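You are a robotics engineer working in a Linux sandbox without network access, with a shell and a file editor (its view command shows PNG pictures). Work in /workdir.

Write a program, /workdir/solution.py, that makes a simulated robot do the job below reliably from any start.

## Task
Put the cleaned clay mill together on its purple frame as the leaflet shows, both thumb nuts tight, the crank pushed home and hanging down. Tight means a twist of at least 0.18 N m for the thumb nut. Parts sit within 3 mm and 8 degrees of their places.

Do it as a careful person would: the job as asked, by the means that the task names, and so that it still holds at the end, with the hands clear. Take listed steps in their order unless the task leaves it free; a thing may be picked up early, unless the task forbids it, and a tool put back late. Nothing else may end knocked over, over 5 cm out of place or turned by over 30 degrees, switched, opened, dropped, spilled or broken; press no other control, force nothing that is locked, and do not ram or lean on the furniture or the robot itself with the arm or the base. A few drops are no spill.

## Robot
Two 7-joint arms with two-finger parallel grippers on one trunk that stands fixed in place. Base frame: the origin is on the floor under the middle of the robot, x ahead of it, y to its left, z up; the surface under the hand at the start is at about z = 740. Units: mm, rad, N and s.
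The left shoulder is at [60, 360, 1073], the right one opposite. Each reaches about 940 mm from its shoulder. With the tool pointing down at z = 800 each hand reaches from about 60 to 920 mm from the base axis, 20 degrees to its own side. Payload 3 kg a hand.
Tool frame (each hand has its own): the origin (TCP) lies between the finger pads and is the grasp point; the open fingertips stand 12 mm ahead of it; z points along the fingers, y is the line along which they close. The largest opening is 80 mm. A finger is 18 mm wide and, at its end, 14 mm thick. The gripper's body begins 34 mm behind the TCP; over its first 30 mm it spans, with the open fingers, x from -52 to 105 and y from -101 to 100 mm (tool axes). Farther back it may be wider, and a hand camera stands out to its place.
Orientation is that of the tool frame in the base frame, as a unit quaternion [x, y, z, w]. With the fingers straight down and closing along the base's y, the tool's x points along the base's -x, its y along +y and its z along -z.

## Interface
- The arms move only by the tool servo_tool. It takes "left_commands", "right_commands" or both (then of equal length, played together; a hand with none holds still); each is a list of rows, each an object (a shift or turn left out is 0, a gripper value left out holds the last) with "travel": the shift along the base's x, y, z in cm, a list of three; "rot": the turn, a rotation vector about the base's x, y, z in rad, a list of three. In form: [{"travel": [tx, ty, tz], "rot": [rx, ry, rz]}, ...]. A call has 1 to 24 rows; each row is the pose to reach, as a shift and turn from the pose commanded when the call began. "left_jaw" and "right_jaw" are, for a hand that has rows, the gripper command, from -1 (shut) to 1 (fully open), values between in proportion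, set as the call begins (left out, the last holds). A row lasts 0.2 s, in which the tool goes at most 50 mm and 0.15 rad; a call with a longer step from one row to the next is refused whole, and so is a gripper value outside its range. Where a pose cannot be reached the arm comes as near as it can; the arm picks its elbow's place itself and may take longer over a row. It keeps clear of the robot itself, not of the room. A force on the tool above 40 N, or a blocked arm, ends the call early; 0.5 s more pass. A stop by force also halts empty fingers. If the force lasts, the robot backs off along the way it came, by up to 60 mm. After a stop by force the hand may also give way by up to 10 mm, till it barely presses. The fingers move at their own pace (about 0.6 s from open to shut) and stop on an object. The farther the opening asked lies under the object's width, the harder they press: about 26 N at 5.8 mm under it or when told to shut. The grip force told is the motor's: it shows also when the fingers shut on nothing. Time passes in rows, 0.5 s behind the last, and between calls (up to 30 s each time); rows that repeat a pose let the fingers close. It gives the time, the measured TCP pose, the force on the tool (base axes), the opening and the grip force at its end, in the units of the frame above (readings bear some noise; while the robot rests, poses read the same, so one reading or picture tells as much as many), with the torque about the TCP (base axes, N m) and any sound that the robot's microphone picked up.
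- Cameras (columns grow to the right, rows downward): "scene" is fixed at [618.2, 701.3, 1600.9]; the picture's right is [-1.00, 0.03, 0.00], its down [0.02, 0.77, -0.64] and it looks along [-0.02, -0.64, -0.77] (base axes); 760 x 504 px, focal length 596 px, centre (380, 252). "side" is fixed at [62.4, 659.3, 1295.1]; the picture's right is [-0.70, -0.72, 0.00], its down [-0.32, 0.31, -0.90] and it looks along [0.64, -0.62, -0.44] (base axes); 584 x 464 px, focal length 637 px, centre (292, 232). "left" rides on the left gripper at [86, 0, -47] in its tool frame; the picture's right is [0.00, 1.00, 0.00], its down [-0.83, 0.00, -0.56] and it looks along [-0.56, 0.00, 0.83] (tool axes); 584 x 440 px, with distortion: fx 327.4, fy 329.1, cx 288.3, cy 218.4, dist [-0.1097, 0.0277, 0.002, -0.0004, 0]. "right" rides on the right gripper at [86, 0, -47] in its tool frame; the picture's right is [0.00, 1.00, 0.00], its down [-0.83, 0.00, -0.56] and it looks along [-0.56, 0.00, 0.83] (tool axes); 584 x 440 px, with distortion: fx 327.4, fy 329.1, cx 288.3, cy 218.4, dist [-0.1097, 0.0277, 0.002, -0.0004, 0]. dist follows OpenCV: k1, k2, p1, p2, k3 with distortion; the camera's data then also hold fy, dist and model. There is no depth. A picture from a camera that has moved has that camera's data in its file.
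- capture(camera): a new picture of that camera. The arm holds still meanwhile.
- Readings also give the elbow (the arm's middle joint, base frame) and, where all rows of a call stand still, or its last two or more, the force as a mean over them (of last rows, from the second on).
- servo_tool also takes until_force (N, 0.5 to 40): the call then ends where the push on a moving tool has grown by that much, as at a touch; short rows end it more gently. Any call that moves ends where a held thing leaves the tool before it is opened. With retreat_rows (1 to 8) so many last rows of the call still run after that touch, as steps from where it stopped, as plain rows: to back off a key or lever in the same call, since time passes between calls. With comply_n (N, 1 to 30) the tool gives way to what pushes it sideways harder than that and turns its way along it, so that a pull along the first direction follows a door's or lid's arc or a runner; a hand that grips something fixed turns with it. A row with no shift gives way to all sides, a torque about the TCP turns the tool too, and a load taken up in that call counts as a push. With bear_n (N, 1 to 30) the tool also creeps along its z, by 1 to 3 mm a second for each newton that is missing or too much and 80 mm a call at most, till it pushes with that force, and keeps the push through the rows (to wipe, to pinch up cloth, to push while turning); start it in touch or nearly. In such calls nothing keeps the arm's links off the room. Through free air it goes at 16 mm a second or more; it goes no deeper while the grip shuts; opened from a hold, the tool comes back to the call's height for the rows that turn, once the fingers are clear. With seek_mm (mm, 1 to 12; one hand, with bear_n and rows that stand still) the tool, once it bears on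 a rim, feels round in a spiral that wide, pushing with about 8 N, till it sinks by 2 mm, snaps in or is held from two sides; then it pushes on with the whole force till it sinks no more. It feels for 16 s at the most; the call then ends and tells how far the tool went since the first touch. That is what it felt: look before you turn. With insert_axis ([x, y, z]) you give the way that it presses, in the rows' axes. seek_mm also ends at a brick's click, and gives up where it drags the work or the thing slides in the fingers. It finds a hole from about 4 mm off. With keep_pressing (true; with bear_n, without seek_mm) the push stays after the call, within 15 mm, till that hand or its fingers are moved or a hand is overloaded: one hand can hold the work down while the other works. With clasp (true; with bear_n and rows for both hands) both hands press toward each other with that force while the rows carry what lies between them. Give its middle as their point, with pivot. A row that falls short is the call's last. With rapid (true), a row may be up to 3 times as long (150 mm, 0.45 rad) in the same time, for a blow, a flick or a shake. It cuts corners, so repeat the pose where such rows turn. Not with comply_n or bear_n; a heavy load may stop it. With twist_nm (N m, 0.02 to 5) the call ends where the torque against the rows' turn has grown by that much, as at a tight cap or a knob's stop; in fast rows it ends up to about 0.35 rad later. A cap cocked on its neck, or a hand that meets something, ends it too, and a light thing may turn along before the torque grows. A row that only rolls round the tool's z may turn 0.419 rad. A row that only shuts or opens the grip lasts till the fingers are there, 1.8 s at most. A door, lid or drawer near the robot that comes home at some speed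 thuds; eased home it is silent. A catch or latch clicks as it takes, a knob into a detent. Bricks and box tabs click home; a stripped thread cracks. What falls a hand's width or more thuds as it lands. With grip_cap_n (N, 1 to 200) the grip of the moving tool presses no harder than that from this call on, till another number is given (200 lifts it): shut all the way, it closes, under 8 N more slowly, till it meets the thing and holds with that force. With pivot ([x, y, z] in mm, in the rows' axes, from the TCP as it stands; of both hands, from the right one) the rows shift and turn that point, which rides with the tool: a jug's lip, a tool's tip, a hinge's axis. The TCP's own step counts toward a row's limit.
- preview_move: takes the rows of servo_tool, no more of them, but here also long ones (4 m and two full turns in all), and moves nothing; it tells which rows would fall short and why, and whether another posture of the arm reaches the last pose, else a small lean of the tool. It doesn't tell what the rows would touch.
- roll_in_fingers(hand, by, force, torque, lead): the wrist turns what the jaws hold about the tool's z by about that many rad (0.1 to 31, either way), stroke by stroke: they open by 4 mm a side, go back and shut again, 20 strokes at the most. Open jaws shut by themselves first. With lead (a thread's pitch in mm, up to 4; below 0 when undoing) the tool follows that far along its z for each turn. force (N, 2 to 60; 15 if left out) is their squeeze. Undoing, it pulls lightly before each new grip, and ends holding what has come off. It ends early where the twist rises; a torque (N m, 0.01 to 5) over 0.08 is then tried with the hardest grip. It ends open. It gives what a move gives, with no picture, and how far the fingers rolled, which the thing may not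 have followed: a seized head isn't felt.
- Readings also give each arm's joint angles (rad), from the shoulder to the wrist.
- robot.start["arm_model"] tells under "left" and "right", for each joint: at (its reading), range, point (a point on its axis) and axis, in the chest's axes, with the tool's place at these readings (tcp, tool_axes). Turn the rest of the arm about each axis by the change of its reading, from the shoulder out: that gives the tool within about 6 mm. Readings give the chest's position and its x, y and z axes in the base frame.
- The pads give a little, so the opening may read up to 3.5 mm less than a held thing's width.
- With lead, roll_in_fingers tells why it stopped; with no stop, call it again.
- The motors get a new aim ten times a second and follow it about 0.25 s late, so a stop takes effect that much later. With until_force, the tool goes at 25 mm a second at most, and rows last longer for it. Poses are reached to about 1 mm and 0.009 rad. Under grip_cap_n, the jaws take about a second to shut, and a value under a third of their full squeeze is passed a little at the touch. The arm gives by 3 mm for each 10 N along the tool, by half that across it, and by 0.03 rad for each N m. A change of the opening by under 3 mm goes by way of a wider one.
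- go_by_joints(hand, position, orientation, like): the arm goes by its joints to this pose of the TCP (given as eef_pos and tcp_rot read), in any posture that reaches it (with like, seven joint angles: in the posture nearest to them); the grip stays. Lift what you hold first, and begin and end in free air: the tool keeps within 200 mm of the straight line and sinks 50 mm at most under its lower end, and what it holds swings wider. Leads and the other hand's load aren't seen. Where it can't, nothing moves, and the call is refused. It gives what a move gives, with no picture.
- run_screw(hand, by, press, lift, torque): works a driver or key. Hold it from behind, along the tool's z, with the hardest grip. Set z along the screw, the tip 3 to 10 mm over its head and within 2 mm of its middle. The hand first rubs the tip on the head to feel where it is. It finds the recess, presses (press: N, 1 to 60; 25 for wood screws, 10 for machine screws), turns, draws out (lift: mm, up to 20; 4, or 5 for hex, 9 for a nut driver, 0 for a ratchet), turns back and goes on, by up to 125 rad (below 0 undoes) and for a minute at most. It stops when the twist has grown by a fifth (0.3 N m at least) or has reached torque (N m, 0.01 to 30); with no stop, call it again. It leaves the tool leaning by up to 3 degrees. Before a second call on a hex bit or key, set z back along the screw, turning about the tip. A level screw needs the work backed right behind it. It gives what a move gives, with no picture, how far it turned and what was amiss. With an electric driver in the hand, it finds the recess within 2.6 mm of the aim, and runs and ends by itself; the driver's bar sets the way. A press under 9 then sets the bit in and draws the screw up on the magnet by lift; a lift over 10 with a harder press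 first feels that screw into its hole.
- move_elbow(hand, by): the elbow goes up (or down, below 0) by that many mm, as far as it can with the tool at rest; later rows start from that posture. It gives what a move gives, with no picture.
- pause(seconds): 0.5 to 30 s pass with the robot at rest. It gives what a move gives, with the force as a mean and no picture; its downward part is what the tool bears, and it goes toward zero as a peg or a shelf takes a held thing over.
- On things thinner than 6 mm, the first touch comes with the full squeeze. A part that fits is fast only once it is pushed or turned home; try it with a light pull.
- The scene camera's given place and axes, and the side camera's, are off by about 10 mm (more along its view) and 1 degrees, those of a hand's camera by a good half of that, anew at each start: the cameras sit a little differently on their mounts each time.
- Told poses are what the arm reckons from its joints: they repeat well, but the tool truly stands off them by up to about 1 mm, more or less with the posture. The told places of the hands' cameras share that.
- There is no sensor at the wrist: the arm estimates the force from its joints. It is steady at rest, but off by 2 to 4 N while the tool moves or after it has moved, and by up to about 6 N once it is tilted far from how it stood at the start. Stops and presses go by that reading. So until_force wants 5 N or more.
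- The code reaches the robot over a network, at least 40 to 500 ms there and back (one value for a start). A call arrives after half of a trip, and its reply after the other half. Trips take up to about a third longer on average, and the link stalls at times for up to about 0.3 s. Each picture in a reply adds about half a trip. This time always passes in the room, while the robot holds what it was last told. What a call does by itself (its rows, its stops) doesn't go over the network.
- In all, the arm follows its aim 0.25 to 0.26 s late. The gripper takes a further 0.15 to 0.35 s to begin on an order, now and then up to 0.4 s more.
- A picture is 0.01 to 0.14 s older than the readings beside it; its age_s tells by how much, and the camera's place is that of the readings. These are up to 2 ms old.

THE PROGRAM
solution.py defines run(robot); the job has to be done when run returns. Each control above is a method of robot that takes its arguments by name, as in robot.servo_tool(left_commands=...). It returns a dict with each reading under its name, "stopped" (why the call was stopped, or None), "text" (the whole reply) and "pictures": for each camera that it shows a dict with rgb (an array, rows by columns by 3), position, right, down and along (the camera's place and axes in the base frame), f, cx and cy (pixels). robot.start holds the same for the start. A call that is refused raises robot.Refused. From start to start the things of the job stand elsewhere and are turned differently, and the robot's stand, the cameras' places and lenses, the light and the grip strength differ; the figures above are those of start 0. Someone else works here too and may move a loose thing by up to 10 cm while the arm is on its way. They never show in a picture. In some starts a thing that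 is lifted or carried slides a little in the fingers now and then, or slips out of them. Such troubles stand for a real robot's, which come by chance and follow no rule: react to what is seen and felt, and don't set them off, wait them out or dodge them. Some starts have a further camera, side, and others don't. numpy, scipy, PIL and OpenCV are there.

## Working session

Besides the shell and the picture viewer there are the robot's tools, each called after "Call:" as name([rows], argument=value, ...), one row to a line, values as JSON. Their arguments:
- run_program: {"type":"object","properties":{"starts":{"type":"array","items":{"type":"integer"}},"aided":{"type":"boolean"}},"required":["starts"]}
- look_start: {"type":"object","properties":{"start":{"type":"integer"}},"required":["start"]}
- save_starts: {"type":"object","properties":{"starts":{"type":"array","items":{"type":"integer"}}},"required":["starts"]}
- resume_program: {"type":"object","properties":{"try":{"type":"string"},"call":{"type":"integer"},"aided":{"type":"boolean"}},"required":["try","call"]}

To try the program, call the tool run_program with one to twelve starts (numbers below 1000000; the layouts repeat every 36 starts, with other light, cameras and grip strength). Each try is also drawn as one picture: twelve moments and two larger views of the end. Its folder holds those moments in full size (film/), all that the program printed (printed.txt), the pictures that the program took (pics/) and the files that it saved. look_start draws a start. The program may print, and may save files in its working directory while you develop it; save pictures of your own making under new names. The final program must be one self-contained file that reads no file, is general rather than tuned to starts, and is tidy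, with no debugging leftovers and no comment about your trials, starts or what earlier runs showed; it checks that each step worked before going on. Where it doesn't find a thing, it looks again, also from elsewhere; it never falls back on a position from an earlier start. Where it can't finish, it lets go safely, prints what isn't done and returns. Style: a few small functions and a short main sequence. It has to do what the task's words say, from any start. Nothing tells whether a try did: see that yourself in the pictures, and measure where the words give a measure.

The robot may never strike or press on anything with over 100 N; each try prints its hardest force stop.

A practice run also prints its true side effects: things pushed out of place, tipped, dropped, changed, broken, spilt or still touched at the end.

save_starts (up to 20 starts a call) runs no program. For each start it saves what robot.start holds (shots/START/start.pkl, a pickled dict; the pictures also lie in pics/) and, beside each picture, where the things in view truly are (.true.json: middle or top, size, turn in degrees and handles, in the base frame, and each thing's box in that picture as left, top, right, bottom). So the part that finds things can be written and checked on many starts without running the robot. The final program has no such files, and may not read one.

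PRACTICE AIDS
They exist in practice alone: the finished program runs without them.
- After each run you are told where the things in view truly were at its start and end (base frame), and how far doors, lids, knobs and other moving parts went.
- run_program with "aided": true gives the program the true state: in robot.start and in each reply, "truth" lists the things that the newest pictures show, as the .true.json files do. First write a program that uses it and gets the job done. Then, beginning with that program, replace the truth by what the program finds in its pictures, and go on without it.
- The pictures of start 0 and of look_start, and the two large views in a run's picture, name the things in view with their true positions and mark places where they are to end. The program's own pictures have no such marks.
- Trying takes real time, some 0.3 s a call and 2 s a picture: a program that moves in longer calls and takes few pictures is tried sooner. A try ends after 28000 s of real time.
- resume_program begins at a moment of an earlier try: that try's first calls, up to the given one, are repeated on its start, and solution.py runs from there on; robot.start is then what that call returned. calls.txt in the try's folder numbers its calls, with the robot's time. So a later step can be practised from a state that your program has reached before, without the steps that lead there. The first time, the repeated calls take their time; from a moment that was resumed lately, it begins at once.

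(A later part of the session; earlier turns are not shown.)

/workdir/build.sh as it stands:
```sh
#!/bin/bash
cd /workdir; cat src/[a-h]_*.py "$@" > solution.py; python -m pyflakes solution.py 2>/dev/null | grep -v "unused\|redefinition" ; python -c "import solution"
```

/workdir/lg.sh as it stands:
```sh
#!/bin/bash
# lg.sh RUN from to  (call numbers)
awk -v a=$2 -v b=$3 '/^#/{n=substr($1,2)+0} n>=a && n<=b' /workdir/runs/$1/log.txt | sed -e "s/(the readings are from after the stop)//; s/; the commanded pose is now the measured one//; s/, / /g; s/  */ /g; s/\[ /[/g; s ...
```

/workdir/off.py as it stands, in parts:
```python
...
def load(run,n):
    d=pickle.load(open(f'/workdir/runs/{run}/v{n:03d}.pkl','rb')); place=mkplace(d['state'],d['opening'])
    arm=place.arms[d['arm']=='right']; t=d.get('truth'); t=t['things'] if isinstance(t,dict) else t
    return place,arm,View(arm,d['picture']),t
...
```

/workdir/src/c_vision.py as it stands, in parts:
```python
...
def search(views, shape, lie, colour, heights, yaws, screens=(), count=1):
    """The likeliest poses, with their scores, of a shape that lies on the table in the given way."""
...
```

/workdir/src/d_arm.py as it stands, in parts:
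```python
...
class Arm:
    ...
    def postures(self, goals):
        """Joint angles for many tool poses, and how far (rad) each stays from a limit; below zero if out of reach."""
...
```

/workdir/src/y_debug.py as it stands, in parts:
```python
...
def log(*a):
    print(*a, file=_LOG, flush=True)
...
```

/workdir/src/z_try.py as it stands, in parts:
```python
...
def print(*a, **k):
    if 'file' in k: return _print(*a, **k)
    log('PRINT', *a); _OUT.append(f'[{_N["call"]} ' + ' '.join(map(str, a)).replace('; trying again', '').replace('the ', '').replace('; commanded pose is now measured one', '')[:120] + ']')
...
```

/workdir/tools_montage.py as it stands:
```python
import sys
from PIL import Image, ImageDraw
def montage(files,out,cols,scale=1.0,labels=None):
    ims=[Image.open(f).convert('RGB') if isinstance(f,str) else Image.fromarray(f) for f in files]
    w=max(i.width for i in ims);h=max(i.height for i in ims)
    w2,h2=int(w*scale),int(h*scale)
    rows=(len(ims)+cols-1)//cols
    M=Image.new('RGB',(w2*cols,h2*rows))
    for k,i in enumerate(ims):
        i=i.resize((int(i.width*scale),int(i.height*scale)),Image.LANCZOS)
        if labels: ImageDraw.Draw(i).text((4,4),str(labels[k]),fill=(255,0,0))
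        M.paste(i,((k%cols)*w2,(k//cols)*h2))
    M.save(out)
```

View /workdir/runs/015_start3/film.png

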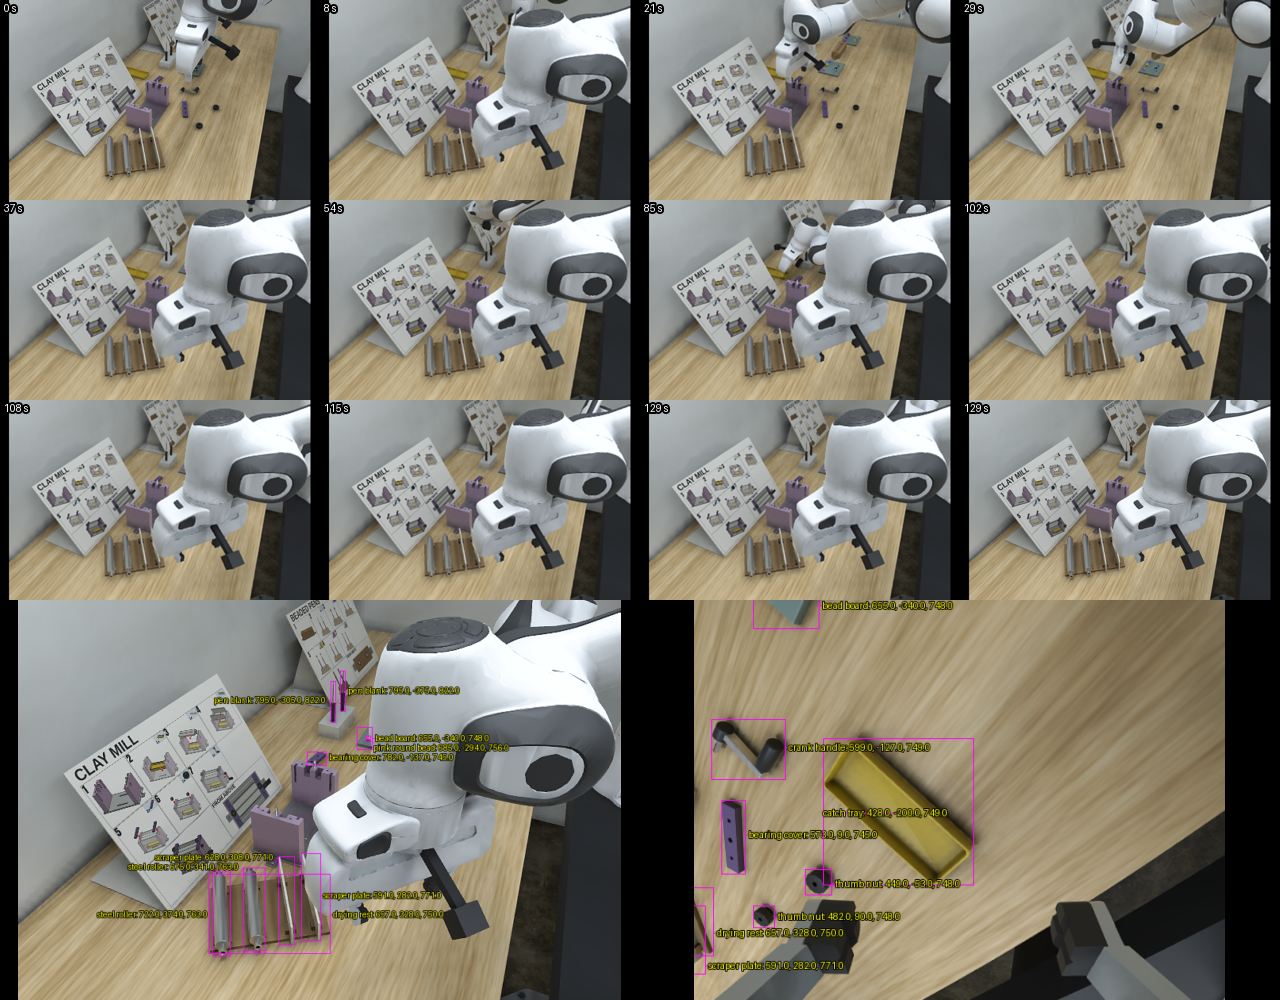

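```bash
cd /workdir && ./build.sh && cat > tmp/x.py <<'EOF'
from off import *
np.set_printoptions(precision=2)
place,arm,v,t=load('015_start3',40)
print(arm.model['range'].T, arm.model['at']); print(arm.model['point'],arm.model['axis'])
aim=arm.aim
for p in [(858,-157,788),(600,-180,790),(450,-200,790),(372,-200,792),(372,-200,758)]:
    T=aim.copy(); T[:3,3]=p; print(p,*arm.postures([T]))
EOF
python - < tmp/x.py; ./lg.sh 015_start4 93 237 190 | grep -v "   v.* sup\| v[0-9]* [A-Z]* sup" | sed 's/F \[[^]]*\]//' | head -150
```

```text
[[-2.86 -1.73 -2.86  0.1  -2.86 -0.58 -3.65]
 [ 2.86  1.73  2.86  3.04  2.86  3.12  2.08]] [ 0.8   0.09 -0.33  2.03  0.04  1.03  0.45]
[[  60.  -360.     0. ]
 [  60.  -360.     0. ]
 [  80.  -339.4  314.7]
 [ 153.3 -302.3  307.6]
 [ 485.8 -137.2  179.3]
 [ 485.8 -137.2  179.3]
 [ 565.   -98.5   72.5]] [[ 0.    0.    1.  ]
 [-0.72  0.7   0.  ]
 [ 0.06  0.07  1.  ]
 [-0.45  0.89 -0.03]
 [ 0.77  0.37 -0.52]
 [-0.44  0.9   0.  ]
 [ 0.    0.   -1.  ]]
(858, -157, 788) [[ 0.48  1.15 -0.31  1.19  0.21  0.43 -2.86]] [0.58]
(600, -180, 790) [[ 0.76  0.6  -0.41  2.35 -0.07 -0.15 -2.54]] [0.43]
(450, -200, 790) [[ 1.45  0.73 -1.09  2.71 -0.83 -0.51 -1.63]] [0.07]
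(372, -200, 792) [[ 0.49  0.21 -0.09  2.69 -2.27  0.23 -0.43]] [0.35]
(372, -200, 758) [[ 0.52  0.33 -0.08  2.63 -2.41  0.27 -0.24]] [0.41]
#94 t202 r 2r [-2.1 -3. -9.9] -> [567.0 126.8 833.1]  o 14.9 0.1 
#95 t205 r 11r [0. 0.2 -45.] {uf: 8.0} -> [567.2 127.4 788.3]  o 14.9 0.0 
#96 t207 r 5r [0. 0. 0.] {jaw: -1.0} -> [567.2 127.4 788.2]  o 3.2 32.3 
#97 t209 r 5r [0. 0. 30.] -> [567.1 127.2 818.2]  o 3.2 32.1 
 v98 TRUE scraper in tool [-0.8 -0.3 -0.4] -62.0 0 [778.0 823.0]
#99 t211 r 17r [179.5 -176. 84.7] -> [587.8 107.8 923.9]  o 0.0 24.8 {stopped:  8 (right hand): the held thing left the tool}
PRINT the right arm was stopped on its way:  8 (right hand): the held thing left the tool; trying again
#100 t213 r 3r [0. 0. 56.1] -> [585.8 108.3 979.9]  o 0.0 24.9 
===== lost100 call 100 cpu 35
#101 t217 r 19r [-187.3 -577.9 70.] -> [398.5 -468.6 1049.8]  o 0.0 25.1 
#102 t221 l 15r [114.7 -435.3 -30.8] {jaw: 1.0} -> [514.7 34.3 1019.1]  o 79.9 0.1 
#104 t224 l 12r [-26.8 100. 0.1] {jaw: 1.0} -> [488.5 134.3 1020.0]  o 79.9 0.1 
#106 t227 l 13r [81.8 75.2 -0.2] {jaw: 1.0} -> [569.7 209.4 1019.8]  o 79.9 0.0 
#108 t230 l 13r [102.8 -42.5 -0.1] {jaw: 1.0} -> [672.6 167.1 1019.6]  o 79.9 0.0 
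FIND scraper [103 105 107 109] rating 0.87 [419.77 44.96 742.01 -110.23 -29.83 -110.23]
#110 t240 l 18r [-272.6 302.9 30.6] -> [399.3 469.9 1050.1]  o 79.9 0.0 
#111 t245 r 21r [209.2 621. -206.9] {jaw: -0.62} -> [608.3 152.8 843.0]  o 15.1 0.1 
#113 t246 r 2r [-1.4 -3.2 -10.] -> [606.9 148.5 833.4]  o 15.1 0.1 
#114 t249 r 11r [0.1 -0. -45.1] {uf: 8.0} -> [607.0 149.0 788.2]  o 15.1 0.1 
#115 t251 r 5r [0. 0. 0.] {jaw: -1.0} -> [607.0 149.0 788.3]  o 3.2 32.0 
#116 t253 r 5r [0. 0. 30.] -> [606.7 148.7 817.7]  o 3.2 31.5 
 v117 TRUE scraper in tool [-0.1 -0.5 0.1] -62.0 0 [777.0 823.0]
#118 t255 r 17r [139.5 -197.2 85.] -> [615.3 136.3 923.7]  o 0.0 25.1 {stopped:  7 (right hand): the held thing left the tool}
PRINT the right arm was stopped on its way:  7 (right hand): the held thing left the tool; trying again
#119 t256 r 3r [0. 0. 56.3] -> [613.9 138.0 980.1]  o 0.0 24.8 
===== lost119 call 119 cpu 41
#120 t261 r 20r [-214.9 -606.7 70.] -> [398.6 -468.1 1049.3]  o 0.0 25.4 
#121 t265 l 15r [142.3 -406.9 -30.7] {jaw: 1.0} -> [541.8 62.0 1019.0]  o 79.9 0.0 
#123 t268 l 12r [-26.7 100.2 0.1] {jaw: 1.0} -> [515.5 162.7 1019.0]  o 79.9 0.0 
#125 t271 l 13r [82. 75.2 0.1] {jaw: 1.0} -> [597.1 238.7 1019.7]  o 79.9 0.0 
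#127 t275 l 13r [102.8 -42.7 -0.1] {jaw: 1.0} -> [700.5 195.4 1019.1]  o 79.9 0.0 
FIND scraper [122 124 126 128] rating 0.58 [605.07 150.5 770.51 0. -0. 28.68]
#129 t286 l 18r [-300.2 274.4 30.7] -> [400.1 470.0 1050.3]  o 79.9 0.0 
#130 t291 r 21r [205.4 620. -206.7] {jaw: -0.62} -> [603.9 151.8 842.7]  o 15.1 0.1 
#132 t292 r 2r [2. -1.3 -9.9] -> [606.3 150.4 833.6]  o 15.1 0.0 
#133 t295 r 11r [0.1 -0.2 -45.1] {uf: 8.0} -> [606.2 150.0 788.0]  o 15.1 0.0 
#134 t297 r 5r [0. 0. 0.] {jaw: -1.0} -> [606.2 150.0 788.1]  o 3.2 32.2 
#135 t298 r 5r [0. 0. 30.] -> [606.6 150.5 818.0]  o 3.2 32.1 
 v136 TRUE scraper in tool [0.6 -0.1 -0.6] -62.0 0 [778.0 823.0]
#137 t303 r 17r [139.9 -198.4 84.7] -> [746.9 -48.5 903.0]  o 3.2 32.4 
#138 t306 l 14r [117.6 -468.5 -67.5] {jaw: 1.0} -> [517.1 1.5 982.7]  o 79.9 0.1 
 v139 TRUE scraper in tool [0. -0.5 0.2] -90.0 1 [861.0 909.0]
#141 t309 r 4r [0.1 -1.4 -13.4] -> [746.7 -49.5 889.1]  o 3.2 32.0 
 v142 TRUE scraper in tool [0.7 -0.2 -0.5] -90.0 1 [848.0 896.0]
#144 t310 r 2r [-0. 0.4 -0.5] -> [746.5 -49.2 888.6]  o 3.2 32.0 
 v145 TRUE scraper in tool [0.9 -0.6 -0.] -90.0 0 [848.0 894.0]
#147 t312 r 2r [0.1 -0. 0.4] -> [746.7 -49.4 889.5]  o 3.2 32.1 
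 v148 TRUE scraper in tool [0.8 -0.4 -0.1] -90.0 1 [848.0 896.0]
#150 t314 r 2r [0.1 -0.1 -0.4] -> [746.5 -49.4 889.1]  o 3.2 31.6 
#151 t319 r 22r [0. 0. -7.5] {uf: 14} -> [746.3 -49.0 881.3]  o 3.2 32.4 
 v152 TRUE scraper in tool [0.1 -0.7 -0.3] -90.0 0 [841.0 887.0]
#154 t323 r 11r [0. 0. -27.5] {uf: 8} -> [746.9 -49.2 853.3]  o 3.2 32.1 
#155 t325 r 5r [0. 0. 0.] {jaw: -0.72} -> [746.9 -49.2 853.3]  o 11.3 0.1 
#156 t327 r 6r [-0. -0. 53.] -> [746.3 -49.1 907.1]  o 11.3 0.0 
#157 t330 l 16r [-117.5 468.5 67.4] -> [399.9 470.1 1049.8]  o 79.9 0.1 
#158 t335 r 14r [-86.6 -6.9 57.9] {jaw: 1.0} -> [660.1 -56.2 964.7]  o 79.9 0.0 
===== 4 call 159 cpu 52
#160 t340 r 18r [-263.1 140.3 -156.8] {jaw: 0.4} -> [397.3 83.9 807.9]  o 55.9 0.2 
#162 t341 r 2r [1.4 2.4 -10.] -> [397.9 86.5 797.7]  o 55.9 0.0 
#163 t344 r 10r [0.1 -0.1 -44.9] {uf: 8.0} -> [398.4 86.2 752.9]  o 55.9 0.0 
#164 t345 r 3r [0. 0. -3.] {uf: 8.0} -> [398.5 86.4 752.2]  o 55.9 0.0 
#165 t346 r 2r [0. 0.1 2.9] -> [398.5 86.4 752.2]  o 55.9 0.1 
#166 t348 r 5r [0. 0. 0.] {jaw: -1.0} -> [398.6 86.5 753.2]  o 44.3 32.0 
#167 t350 r 5r [0. 0. 30.] -> [398.3 86.2 782.9]  o 44.3 32.2 
 v168 TRUE scraper in tool [-0.1 0.3 -0.4] -61.0 90 [770.0 774.0]
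#169 t352 l 5r [0. 0. 0.] {jaw: -0.62} -> [399.9 469.8 1050.2]  o 15.4 0.1 
#170 t357 r 13r [71.6 -86.4 217.1] -> [470.0 0.0 1000.3]  o 44.3 31.7 
#171 t360 r 14r [-43.5 -13. 8.1] -> [426.4 -12.9 1008.2]  o 44.3 32.1 
#172 t364 l 18r [85.1 -398.4 -21.] -> [484.9 71.1 1029.4]  o 15.4 0.0 
#174 t365 l 2r [-1.5 -11.7 -0.7] -> [483.9 59.9 1028.3]  o 15.4 0.1 
#175 t368 l 11r [-2.9 -41.5 -17.3] {uf: 8.0} -> [480.8 18.4 1010.8]  o 15.4 0.0 
#176 t370 l 5r [0. 0. 0.] {jaw: -1.0} -> [480.9 18.6 1010.4]  o 3.5 31.5 
#177 t372 r 5r [0. 0. 0.] {jaw: 0.4} -> [426.5 -13.3 1008.4]  o 56.4 0.1 
#178 t375 r 10r [0.1 -138.6 46.4] -> [426.6 -151.7 1054.3]  o 56.4 0.0 
 v179 TRUE scraper in tool [-0.9 -0.4 -0.8] 11.0 68 [988.0 1019.0]
#180 t380 r 24r [-24.3 -291.9 -4.1] -> [402.1 -443.4 1050.1]  o 56.4 0.0 
#181 t382 r 4r [-2.2 -26.5 -0.4] -> [400.1 -469.5 1050.5]  o 56.4 0.2 
#182 t385 l 24r [167.3 -77.6 -96.2] -> [554.9 -17.7 967.3]  o 0.0 22.1 {stopped:  13 (left hand): the held thing left the tool heard: thud}
PRINT the left arm was stopped on its way:  13 (left hand): the held thing left the tool; trying again
#183 t386 l 2r [0. 0. 12.7] -> [554.6 -16.5 980.6]  o 0.0 22.2 
===== lost183 call 183 cpu 55
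#184 t390 l 16r [-154.8 487.4 69.9] -> [400.0 470.7 1050.6]  o 0.0 22.4 
#185 t394 r 17r [81.7 525.4 -30.8] {jaw: 1.0} -> [482.1 56.1 1019.8]  o 79.9 0.1 
#187 t397 r 12r [-26.9 -100.1 -0.1] {jaw: 1.0} -> [454.9 -43.8 1019.5]  o 79.9 0.1 
#189 t401 r 13r [82. -75.3 -0.] {jaw: 1.0} -> [536.7 -119.8 1019.4]  o 79.9 0.0 
#191 t404 r 13r [102.8 42.6 -0.] {jaw: 1.0} -> [639.5 -77.2 1019.3]  o 79.9 0.1 
FIND scraper [186 188 190 192] rating 0.69 [556.85 -70.79 742. 60.36 -74.54 60.36]
#193 t417 r 24r [-38.8 -3.1 -176.4] {jaw: 0.4} -> [600.5 -79.8 843.2]  o 55.9 0.0 
#194 t418 r 2r [0. 0. -35.] {jaw: 0.4} -> [600.5 -80.2 808.1]  o 55.9 0.0 
#196 t420 r 2r [-0.8 -0.9 -10.] -> [599.9 -80.6 798.2]  o 55.9 0.1 
#197 t422 r 11r [0. -0.1 -45.] {uf: 8.0} -> [600.1 -80.3 753.0]  o 55.9 0.1 
#198 t424 r 3r [0. 0. -3.] {uf: 8.0} -> [600.2 -79.9 752.4]  o 55.9 0.0 
#199 t425 r 2r [0.2 1.2 3.1] -> [600.4 -80.0 753.3]  o 55.9 0.1 
#200 t426 r 5r [0. 0. 0.] {jaw: -1.0} -> [600.4 -79.9 753.3]  o 43.7 31.7 
#201 t428 r 5r [0. 0. 30.] -> [599.9 -80.4 782.7]  o 43.7 31.6 
 v202 TRUE scraper in tool [0.9 -0.5 -5.5] -12.0 104 [769.0 784.0]
#203 t430 l 5r [0. 0. 0.] {jaw: -0.62} -> [400.2 470.6 1050.6]  o 15.1 0.1 
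#204 t435 r 14r [-130.1 80. 217.] -> [470.1 0.2 1000.2]  o 43.7 31.9 
#205 t438 r 24r [-32.6 -9.9 5.7] -> [458.7 -3.2 1002.7]  o 0.0 25.4 {stopped:  10 (right hand): the held thing left the tool heard: thud}
PRINT the hands could not meet to pass the scraper; trying again
===== lost205 call 205 cpu 65
#206 t443 r 16r [-73.2 73.2 16.7] {jaw: 1.0} -> [385.3 69.9 1019.5]  o 79.7 0.1 
#208 t446 r 12r [-26.7 -99.9 -0.] {jaw: 1.0} -> [358.6 -29.7 1019.5]  o 79.7 0.0 
#210 t449 r 13r [82. -75.2 -0.] {jaw: 1.0} -> [440.8 -105.1 1019.5]  o 79.7 0.1 
#212 t452 r 13r [102.7 42.6 -0.] {jaw: 1.0} -> [543.6 -62.1 1019.4]  o 79.7 0.1 
FIND scraper [207 209 211 213] rating 0.57 [336.95 72.57 741.97 77.54 -63.55 77.54]
#214 t463 r 11r [-162.4 143.9 -211.4] {jaw: 0.4} -> [381.2 81.3 808.0]  o 55.6 0.1 
#216 t464 r 2r [-0.8 0.3 -10.] -> [380.2 81.4 798.4]  o 55.6 0.1 
#217 t467 r 11r [0. 0.1 -45.1] {uf: 8.0} -> [380.0 82.1 752.6]  o 55.6 0.0 
#218 t468 r 3r [0. 0. -3.] {uf: 8.0} -> [380.1 82.4 752.2]  o 55.6 0.1 
#219 t469 r 2r [-0.2 0.7 2.9] -> [380.0 82.2 753.1]  o 55.6 0.1 
#220 t471 r 5r [0. 0. 0.] {jaw: -1.0} -> [380.1 82.3 753.2]  o 44.3 32.0 
#221 t472 r 5r [0. 0. 30.] -> [379.8 82.4 783.2]  o 44.3 32.5 
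 v222 TRUE scraper in tool [-18.3 1.1 0.1] 12.0 90 [770.0 774.0]
#223 t474 l 5r [0. 0. 0.] {jaw: -0.62} -> [400.2 470.6 1050.6]  o 15.1 0.1 
#224 t479 r 13r [90. -82.4 217.] -> [469.9 -0.4 1000.4]  o 44.3 31.9 
#225 t485 r 24r [-32.1 2.2 -4.] -> [438.2 2.3 995.4]  o 44.3 32.0 
#226 t488 r 11r [-14. 1. -1.7] -> [423.7 3.8 994.2]  o 44.3 32.1 
#227 t491 l 13r [96.3 -418.3 2.8] -> [495.9 52.5 1053.2]  o 15.1 0.0 
#229 t492 l 2r [-3.7 -9.6 -6.1] -> [492.9 42.4 1047.2]  o 15.1 0.0 
#230 t495 l 11r [-10. -31.8 -30.3] {uf: 8.0} -> [483.1 10.7 1016.9]  o 15.1 0.0 
#231 t496 l 5r [0. 0. 0.] {jaw: -1.0} -> [482.8 10.6 1017.3]  o 3.5 32.0 
#232 t498 r 5r [0. 0. 0.] {jaw: 0.4} -> [423.6 3.7 994.2]  o 56.4 0.2 
#233 t501 r 10r [-19.9 -147.4 36.7] -> [403.6 -144.4 1031.0]  o 56.4 0.2 
 v234 TRUE scraper in tool [-19.5 0.1 -6.4] 166.0 53 [963.0 1052.0]
#235 t505 r 16r [-3.8 -325.8 18.9] -> [400.3 -470.4 1049.9]  o 56.4 0.2 
#236 t510 l 20r [180.6 -76.4 -111.9] -> [662.9 -65.3 904.8]  o 3.5 32.2 
#237 t512 r 11r [117.5 371.2 -67.4] {jaw: 1.0} -> [498.2 -158.7 994.0]  o 79.9 0.0 {right hand out of reach approached as far as the arm can: row 9 (row 9: the arm would mee
PRINT the other hand could not come to watch; trying again
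```

```bash
cd /workdir && ./lg.sh 015_start1 156 341 190 | grep -v "CRANK sup.*xx" | awk '/ sup /{k=$1 $2; if(k==p) next; p=k} {print}' | grep -v FRAME | sed 's/F \[[^]]*\]//' | awk '/^#/ && / 2r \[-?0\. -?0\. -?0\.\]/{next} {print}' | cut -c1-170 | tail -125; python show.py 015_start1 320-341 c=3 s=0.8
```

```text
#190 t414 l 4r [0.4 0.3 -13.6] -> [705.2 88.3 882.7]  o 21.6 22.3 
 v191 TRUE cover in tool [0.2 -0.3 -0.1] -90.0 0 [869.0 879.0]
 v191 COVER sup 0.85 moved [0.2 -0.14 -0.65] [-0.05 0.21 -0.01] at [706.05 88.26 872.73]
#192 t416 l 2r [-0.1 -0.1 -0.3] -> [705.3 88.2 882.8]  o 21.6 21.7 
#193 t421 l 22r [0. 0. -7.5] {uf: 14} -> [705.1 88.8 875.0]  o 21.6 22.0 
#194 t423 l 6r [0. 0. -14.5] {uf: 8} -> [705.2 87.9 860.8]  o 21.6 21.9 
#195 t425 l 5r [0. 0. 0.] {jaw: -0.28} -> [705.2 87.8 860.6]  o 28.6 0.0 
#196 t427 l 6r [-0. -0. 53.] -> [705.0 88.6 913.4]  o 28.6 0.0 
#197 t430 l 6r [-44.9 7.5 79.7] {jaw: 1.0} -> [660.1 95.6 992.7]  o 80.1 0.0 
 v198 COVER sup 0.85 moved [-0.73 0.14 0.88] [-0.46 0.44 -0.32] at [705.16 88.24 851.43]
===== 6 call 198 cpu 51
#199 t434 l 15r [-260.1 374.3 57.] -> [399.9 469.9 1050.3]  o 80.1 0.0 
#200 t439 r 15r [294.8 238.3 -241.4] {jaw: -0.18} -> [695.2 -233.0 808.7]  o 33.0 0.1 
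 v201 COVER sup 0.86 moved [-0.34 1.31 -0.01] [-0. -0. 0.03] at [694.42 -230.6 744.79]
#202 t440 r 2r [-0.5 1.6 -10.] -> [694.5 -231.5 799.0]  o 33.0 0.1 
#203 t443 r 11r [-0. 0.2 -45.1] {uf: 8.0} -> [693.9 -231.2 753.5]  o 33.0 0.0 
#204 t445 r 5r [0. 0. 0.] {jaw: -1.0} -> [694.5 -231.5 753.4]  o 21.6 22.0 
#205 t447 r 5r [0. 0. 30.] -> [694.3 -230.7 783.8]  o 21.6 21.8 
 v206 TRUE cover in tool [-1.4 0.6 -0.] 38.0 0 [770.0 781.0]
 v206 COVER sup 0.87 moved [-0.83 1.28 -0.25] [0.06 0.05 -0.09] at [693.59 -229.5 774.6]
#207 t451 r 14r [11.8 143.2 111.9] -> [706.0 -88.0 895.5]  o 21.6 22.0 
 v208 TRUE cover in tool [-1. 0. -0.3] 90.0 0 [882.0 892.0]
 v208 COVER sup 0.87 moved [-1.4 0.16 -0.18] [0. 0.14 -0.12] at [704.29 -87.55 886.64]
#209 t454 r 4r [0.3 -0.1 -14.2] -> [706.6 -87.6 881.2]  o 21.6 22.1 
 v210 TRUE cover in tool [-1.6 0.4 -0.6] 90.0 0 [868.0 878.0]
 v210 COVER sup 0.87 moved [-1.3 0.14 -0.12] [-0. 0.12 -0.13] at [704.84 -87.32 872.38]
#211 t455 r 2r [0. 0.1 -0.] -> [706.5 -87.6 881.2]  o 21.6 21.9 
#212 t460 r 22r [0. 0. -7.5] {uf: 14} -> [707.0 -88.5 873.7]  o 21.6 22.4 
#213 t462 r 6r [0. 0. -14.5] {uf: 8} -> [706.4 -88.2 859.3]  o 21.6 22.3 
#214 t464 r 5r [0. 0. 0.] {jaw: -0.28} -> [706.4 -88.2 859.3]  o 28.6 0.1 
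#215 t466 r 6r [-0. -0. 53.] -> [706.3 -88.1 912.1]  o 28.6 0.1 
#216 t472 r 24r [-44.4 -7.1 77.] {jaw: 1.0} -> [662.3 -94.8 989.2]  o 80.1 0.0 
#217 t474 r 3r [-2. -0.3 3.5] {jaw: 1.0} -> [660.2 -95.3 992.9]  o 80.1 0.1 
 v218 COVER sup 0.85 moved [-0.33 -0.71 0.38] [0.92 0.17 0.27] at [704.39 -88. 850.91]
===== 7 call 218 cpu 54
#219 t479 r 15r [-260. -374.8 57.2] -> [399.7 -470.3 1049.9]  o 80.1 0.0 
#220 t485 l 22r [164.7 -687.7 -240.5] {jaw: -0.05} -> [564.4 -217.7 810.1]  o 38.2 0.2 
 v221 NUT sup 0.72 moved [-0.54 0.89 -0.01] [0. 0. 0.] at [564.13 -216.86 747.95]
#222 t486 l 2r [-0.5 0.9 -10.1] -> [563.9 -216.4 798.8]  o 38.2 0.0 
#223 t489 l 10r [0.1 -0.1 -44.8] {uf: 8.0} -> [563.8 -216.6 754.4]  o 38.2 0.0 
#224 t491 l 5r [0. 0. 0.] {jaw: -1.0} -> [563.9 -216.6 754.4]  o 26.3 21.8 
#225 t493 l 5r [0. 0. 30.] -> [563.7 -216.9 784.8]  o 26.3 22.3 
 v226 TRUE nut in tool [0.7 -0.2 0.2] 53.0 0 [770.0 787.0]
 v226 NUT sup 0.73 moved [0.83 -0.19 -0.63] [0.02 0.17 0.] at [564.94 -217.09 777.7]
#227 t499 l 20r [139.9 304.8 113.5] -> [704.3 87.7 898.2]  o 26.3 22.1 
 v228 TRUE nut in tool [0.3 0.3 -0.4] 73.0 0 [884.0 900.0]
 v228 NUT sup 0.72 moved [0.42 -0.04 -0.71] [-0. 0.16 -0.] at [705.66 88.05 890.33]
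#229 t501 l 4r [0.5 -0.1 -13.7] -> [704.6 87.8 884.7]  o 26.3 21.8 
 v230 TRUE nut in tool [0.6 0.2 0.1] 73.0 0 [870.0 886.0]
 v230 NUT sup 0.66 moved [0.41 -0.09 -0.7] [0. 0.15 -0.] at [705.71 87.88 876.88]
#231 t502 l 2r [0.2 0.2 -0.] -> [704.6 87.9 884.9]  o 26.3 21.5 
#232 t508 l 22r [0. 0. -7.5] {uf: 14} -> [705.1 88.3 876.6]  o 25.5 21.9 
#234 t574 l roll_in_fingers {hand: left by: 31 force: 15 torque: 0.3 lead: 1.0} -> [705.2 88.4 873.7]  o 40.8 0.0 {fingers rolled: 19.897 strokes: 7}
#235 t638 l roll_in_fingers {hand: left by: 31 force: 15 torque: 0.3 lead: 1.0} -> [705.0 88.5 870.4]  o 40.8 0.0 {fingers rolled: 15.708 strokes: 6}
#236 t666 l roll_in_fingers {hand: left by: 31 force: 15 torque: 0.3 lead: 1.0} -> [704.8 88.4 870.1]  o 40.6 0.1 {stopped: the twist at the wrist rose to the torque aske
#237 t668 l 5r [0. 0. 0.] {jaw: -1.0} -> [704.7 88.4 870.1]  o 26.3 21.9 
#256 t689 l 5r [0. 0. 0.] {jaw: -0.05} -> [704.9 88.5 870.2]  o 37.7 0.0 
#257 t691 l 7r [0. 0. 0.] -> [705.1 88.4 870.1]  o 37.7 0.0 
#258 t740 l roll_in_fingers {hand: left by: 31 force: 15 torque: 0.3 lead: 1.0} -> [705.0 88.4 873.4]  o 40.6 0.1 {stopped: the twist at the wrist rose to the torque aske
#259 t742 l 5r [0. 0. 0.] {jaw: -1.0} -> [705.0 88.4 873.4]  o 25.5 22.1 
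#278 t764 l 5r [0. 0. 0.] {jaw: -0.05} -> [705.1 88.4 873.2]  o 38.5 0.2 
#279 t766 l 7r [0. 0. 0.] -> [705.5 88.1 873.5]  o 38.5 0.0 
#280 t767 l 5r [0. 0. 0.] {jaw: -0.04} -> [705.1 88.3 873.4]  o 38.5 0.0 
#281 t769 l 6r [-0.1 -0. 53.] -> [704.7 88.8 926.3]  o 38.5 0.1 
#282 t775 l 24r [-44.9 7.3 79.7] {jaw: 1.0} -> [660.4 95.7 1005.8]  o 79.3 0.0 
 v284 NUT sup 0.63 moved [-0.19 0.62 -0.5] [0.07 0.03 0.] at [705.69 88.72 863.05]
===== 8 call 284 cpu 58
#285 t781 l 15r [-260.1 374.3 43.9] -> [399.5 469.8 1049.8]  o 79.3 0.1 
#286 t785 r 15r [233.6 327.1 -240.4] {jaw: -0.05} -> [633.4 -142.8 809.2]  o 38.0 0.0 
 v287 NUT sup 0.64 moved [-1.68 0.92 -0.] [-0. 0. 0.] at [631.86 -142.09 747.94]
#288 t787 r 2r [-1.6 0.9 -9.9] -> [632.5 -142.6 799.9]  o 38.0 0.1 
#289 t790 r 11r [-0.2 0.1 -45.1] {uf: 8.0} -> [631.7 -141.9 754.6]  o 38.0 0.1 
#290 t792 r 5r [0. 0. 0.] {jaw: -1.0} -> [631.6 -142.0 754.5]  o 26.8 22.4 
#291 t794 r 5r [0. 0. 30.] -> [632.0 -142.3 784.8]  o 26.8 21.9 
 v292 TRUE nut in tool [-1. -0.3 0.2] 17.0 0 [770.0 786.0]
 v292 NUT sup 0.66 moved [0.63 0.26 -0.59] [-0.05 0.12 0.] at [632.57 -141.87 777.25]
#293 t798 r 12r [72.1 54.9 113.1] -> [704.0 -86.7 897.6]  o 26.8 22.2 
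 v294 TRUE nut in tool [-1. -0.3 0.] -14.0 1 [883.0 900.0]
 v294 NUT sup 0.69 moved [0.51 -0.07 -0.5] [-0.02 0.14 -0.] at [704.26 -86.66 890.53]
#295 t800 r 4r [0.5 -0.3 -14.1] -> [704.5 -87.8 883.8]  o 26.8 22.1 
 v296 TRUE nut in tool [-0.5 -0.2 0.2] -14.0 0 [869.0 885.0]
 v296 NUT sup 0.67 moved [0.6 -0.08 -0.55] [0.01 0.12 0.] at [704.61 -87.52 876.8]
#297 t802 r 2r [0.2 -0.2 -0.1] -> [704.3 -87.5 883.8]  o 26.8 22.3 
#298 t807 r 22r [0. 0. -7.5] {uf: 14} -> [704.3 -87.2 876.8]  o 26.5 21.7 
#300 t872 r roll_in_fingers {hand: right by: 31 force: 15 torque: 0.3 lead: 1.0} -> [705.1 -87.4 874.1]  o 41.9 0.0 {fingers rolled: 17.453 strokes: 7}
#301 t936 r roll_in_fingers {hand: right by: 31 force: 15 torque: 0.3 lead: 1.0} -> [705.1 -87.5 872.3]  o 40.8 0.0 {fingers rolled: 15.708 strokes: 6}
#302 t981 r roll_in_fingers {hand: right by: 31 force: 15 torque: 0.3 lead: 1.0} -> [704.9 -87.6 871.6]  o 40.6 0.1 {stopped: the twist at the wrist rose to the torque as
#303 t983 r 5r [0. 0. 0.] {jaw: -1.0} -> [704.9 -87.6 871.6]  o 25.5 21.6 
#310 t992 r 5r [0. 0. 0.] {jaw: -0.05} -> [704.8 -87.6 871.5]  o 38.2 0.1 
#311 t993 r 3r [0. 0. 0.] -> [704.7 -87.8 871.8]  o 38.2 0.0 
#312 t994 r 5r [0. 0. 0.] {jaw: -0.04} -> [704.7 -87.8 871.8]  o 38.2 0.1 
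#313 t996 r 6r [0. 0. 53.] -> [705.4 -88.2 924.3]  o 38.2 0.1 
#314 t999 r 6r [-45. -7.4 81.2] {jaw: 1.0} -> [660.1 -95.3 1005.8]  o 80.1 0.1 
 v315 NUT sup 0.77 moved [-0.19 -0.21 -0.44] [-0.05 0.05 -0.] at [704.52 -87.5 863.08]
===== 9 call 315 cpu 60
#316 t1003 r 13r [-240.6 -32.3 -197.9] {jaw: -0.3} -> [420.0 -127.9 808.1]  o 27.8 0.0 
 v317 CRANK sup 0.74 moved [-2.03 0.13 -0.02] [0. -0. -0.14] at [498.82 -100.94 748.7]
#318 t1005 r 2r [-0.6 3.5 -9.5] -> [418.6 -123.8 798.5]  o 27.8 0.1 
#319 t1008 r 11r [7.2 13.5 -42.3] {uf: 8.0} -> [426.2 -110.4 756.6]  o 27.8 0.2 
#320 t1010 r 5r [0. 0. 0.] {jaw: -1.0} -> [426.3 -110.4 755.9]  o 16.9 21.6 
#321 t1011 r 5r [0. 0. 30.] -> [426.2 -110.4 785.8]  o 16.9 22.3 
 v322 TRUE crank in tool [13.5 30.5 -6.7] -118.0 90 [770.0 789.0]
 v322 CRANK sup 0.70 moved [0.3 0.94 0.14] [0.18 0.47 0.28] at [499.04 -99.97 779.05]
#323 t1016 r 18r [204.4 -71.3 51.] -> [630.4 -181.9 836.9]  o 16.9 21.4 
 v324 TRUE crank in tool [12.8 29.7 -6.] -90.0 90 [821.0 840.0]
 v324 CRANK sup 0.63 moved [-0.21 1.12 0.11] [-0.19 0.49 0.37] at [690.04 -138.62 830.25]
#325 t1019 r 4r [0.6 13.7 -0.2] -> [630.7 -168.1 837.0]  o 16.9 22.3 
 v326 TRUE crank in tool [13.3 30.2 -6.2] -91.0 90 [821.0 840.0]
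 v326 CRANK sup 0.61 moved [-0.08 1.11 0.26] [-0.11 0.39 0.25] at [690.82 -125.48 830.61]
#327 t1020 r 2r [-0. -0. -0.2] -> [630.7 -168.1 836.8]  o 16.9 22.1 
#328 t1026 r 22r [0. 7.5 0.] {uf: 14} -> [631.4 -160.4 836.9]  o 16.9 22.5 
#329 t1028 r 8r [0.1 19.5 0.] {uf: 8} -> [631.2 -140.9 836.7]  o 16.9 22.1 
#330 t1030 r 5r [0. 0. 0.] {grip_cap_n: 5 jaw: -1.0} -> [631.1 -140.8 836.4]  o 17.7 5.3 
#331 t1033 r 16r [30.1 -0.2 -51.9] {uf: 12} -> [661.3 -141.1 785.0]  o 17.7 3.6 
#332 t1036 r 5r [0. 0. 0.] {grip_cap_n: 200 jaw: 1.0} -> [661.4 -141.2 784.3]  o 79.6 0.0 
#333 t1038 r 6r [-0.2 -35. -0.] -> [661.0 -175.9 784.6]  o 79.6 0.0 
#334 t1040 r 7r [29.8 26.4 51.6] {jaw: -1.0} -> [690.9 -149.7 836.2]  o 0.0 17.0 
#335 t1043 r 12r [0.1 25.5 0.] {uf: 12} -> [691.6 -128.4 836.8]  o 0.0 17.9 
#336 t1045 r 5r [-0.2 -28.5 -0.] -> [690.5 -152.6 836.5]  o 0.0 17.3 
#337 t1050 r 18r [-30.8 46.5 136.3] {jaw: 1.0} -> [659.9 -106.6 973.0]  o 79.8 0.0 
 v338 CRANK sup 0.78 moved [-0.6 -0.43 -1.03] [2.1 1.43 -0.4] at [690.55 -98.73 829.29]
#339 t1053 r 10r [22. -31.4 -0.1] {jaw: 1.0} -> [681.5 -137.8 972.6]  o 79.8 0.0 
PRINT the crank does not sit in its place; trying again
===== lost340 call 340 cpu 63
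#341 t1058 r 18r [-63.9 112.6 46.8] {jaw: 1.0} -> [618.0 -25.0 1019.5]  o 79.8 0.0 
```

View /workdir/tmp/a.png

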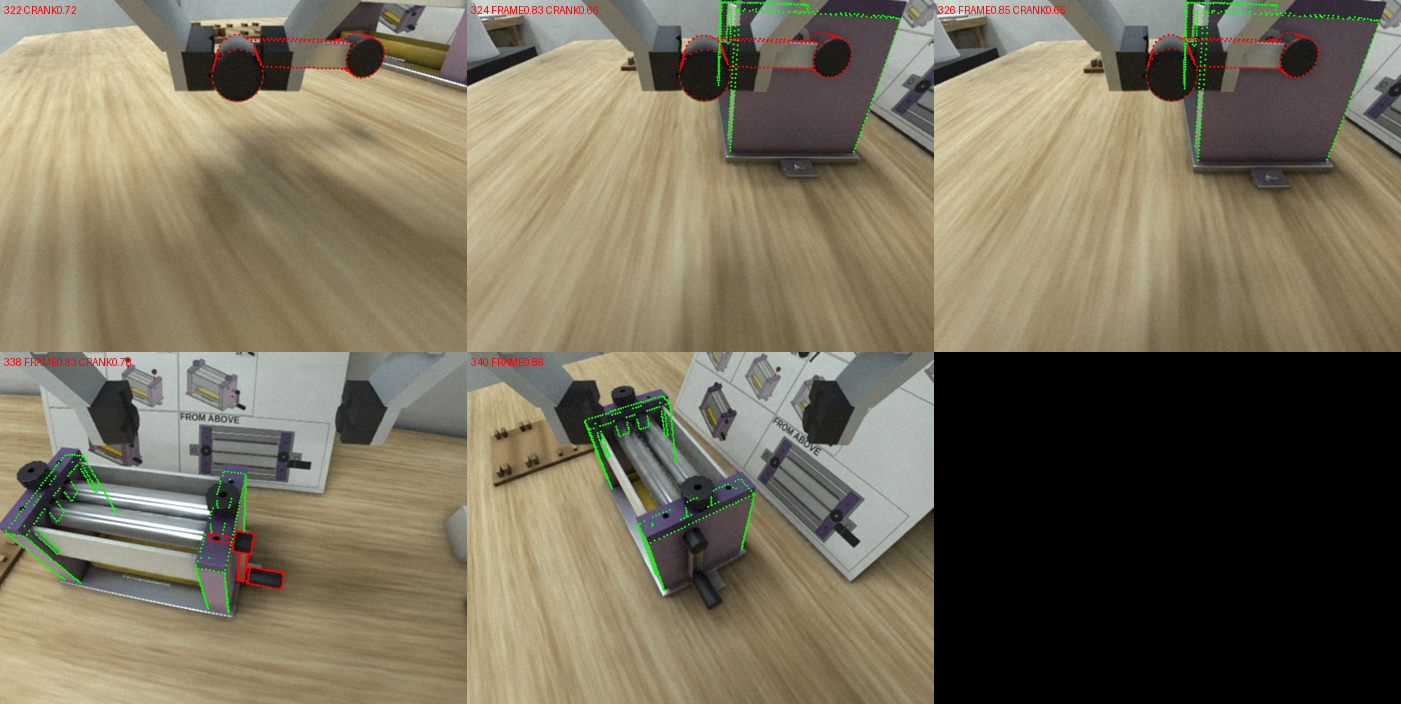

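```bash
cd /workdir && cat > mz.py <<'EOF'
import re,sys,glob
for f in sorted(glob.glob(f'/workdir/runs/{sys.argv[1]}/log.txt')):
    print(f.split('/')[-2]); on=False
    for l in open(f):
        if not l.startswith('#'): continue
        m=re.search(r"-> \[(.*?)\] F \[(.*?)\] M \[(.*?)\] o (\S+) (\S+)",l); z=float(m[1].split(',')[2]); mz=float(m[3].split(',')[2]); fz=float(m[2].split(',')[2])
        if 'roll_in' in l:
            on=True; r=re.search(r"rolled': ([-\d.]+), 'strokes': (\d+)",l); st=re.search(r"'stopped': '([^']*)",l)
            print('\n ',l.split()[0],l.split()[1],'roll z',z,'rad',r[1],r[2],(st[1][:int(sys.argv[2]) if len(sys.argv)>2 else 30] if st else ''),end=' | ')
        elif on and ("jaw': -1.0" in l): print(f'grip {m[4]} {m[5]}N {mz:.2f}:',end=' ')
        elif on and ' 2r [0. 0. 0.]' in l.replace('-0.','0.').replace('[ ','[').replace('  ',' '): print(int(round(mz*100)),end=' ')
        elif on and '53.]' in l: on=False
    print()
EOF
python mz.py 015_start1 300; grep "^#236\|^#258\|^#302" runs/015_start1/log.txt | cut -c 90-700
```

```text
015_start1

  #234 t574 roll z 873.7 rad 19.897 7  | 
  #235 t638 roll z 870.4 rad 15.708 6  | 
  #236 t666 roll z 870.1 rad 2.723 3 the twist at the wrist rose to the torque asked for | grip 26.3 21.9N -0.12: 36 27 22 9 16 12 16 -2 5 18 16 16 -13 1 -15 -36 -24 9 
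  #258 t740 roll z 873.4 rad 6.248 5 the twist at the wrist rose to the torque asked for | grip 25.5 22.1N -0.06: 35 35 28 36 29 17 0 24 28 23 39 -6 -1 5 11 9 -17 9 -12 grip 26.8 22.4N -0.01: 0 
  #300 t872 roll z 874.1 rad 17.453 7  | 
  #301 t936 roll z 872.3 rad 15.708 6  | 
  #302 t981 roll z 871.6 rad 4.782 5 the twist at the wrist rose to the torque asked for | grip 25.5 21.6N 0.18: 25 28 52 31 32 64 
: 1.0} -> [704.8, 88.4, 870.1] F [0.5, -0.1, -0.9] M [0.01, -0.02, -0.16] o 40.6 0.1 {'stopped': 'the twist at the wrist rose to the torque asked for', 'fingers rolled': 2.723, 'strokes': 3}
: 1.0} -> [705.0, 88.4, 873.4] F [-0.7, -0.1, -1.6] M [0.25, -0.23, 0.03] o 40.6 0.1 {'stopped': 'the twist at the wrist rose to the torque asked for', 'fingers rolled': 6.248, 'strokes': 5}
': 1.0} -> [704.9, -87.6, 871.6] F [1.2, 1.4, -0.1] M [-0.04, 0.28, 0.06] o 40.6 0.1 {'stopped': 'the twist at the wrist rose to the torque asked for', 'fingers rolled': 4.782, 'strokes': 5}
```

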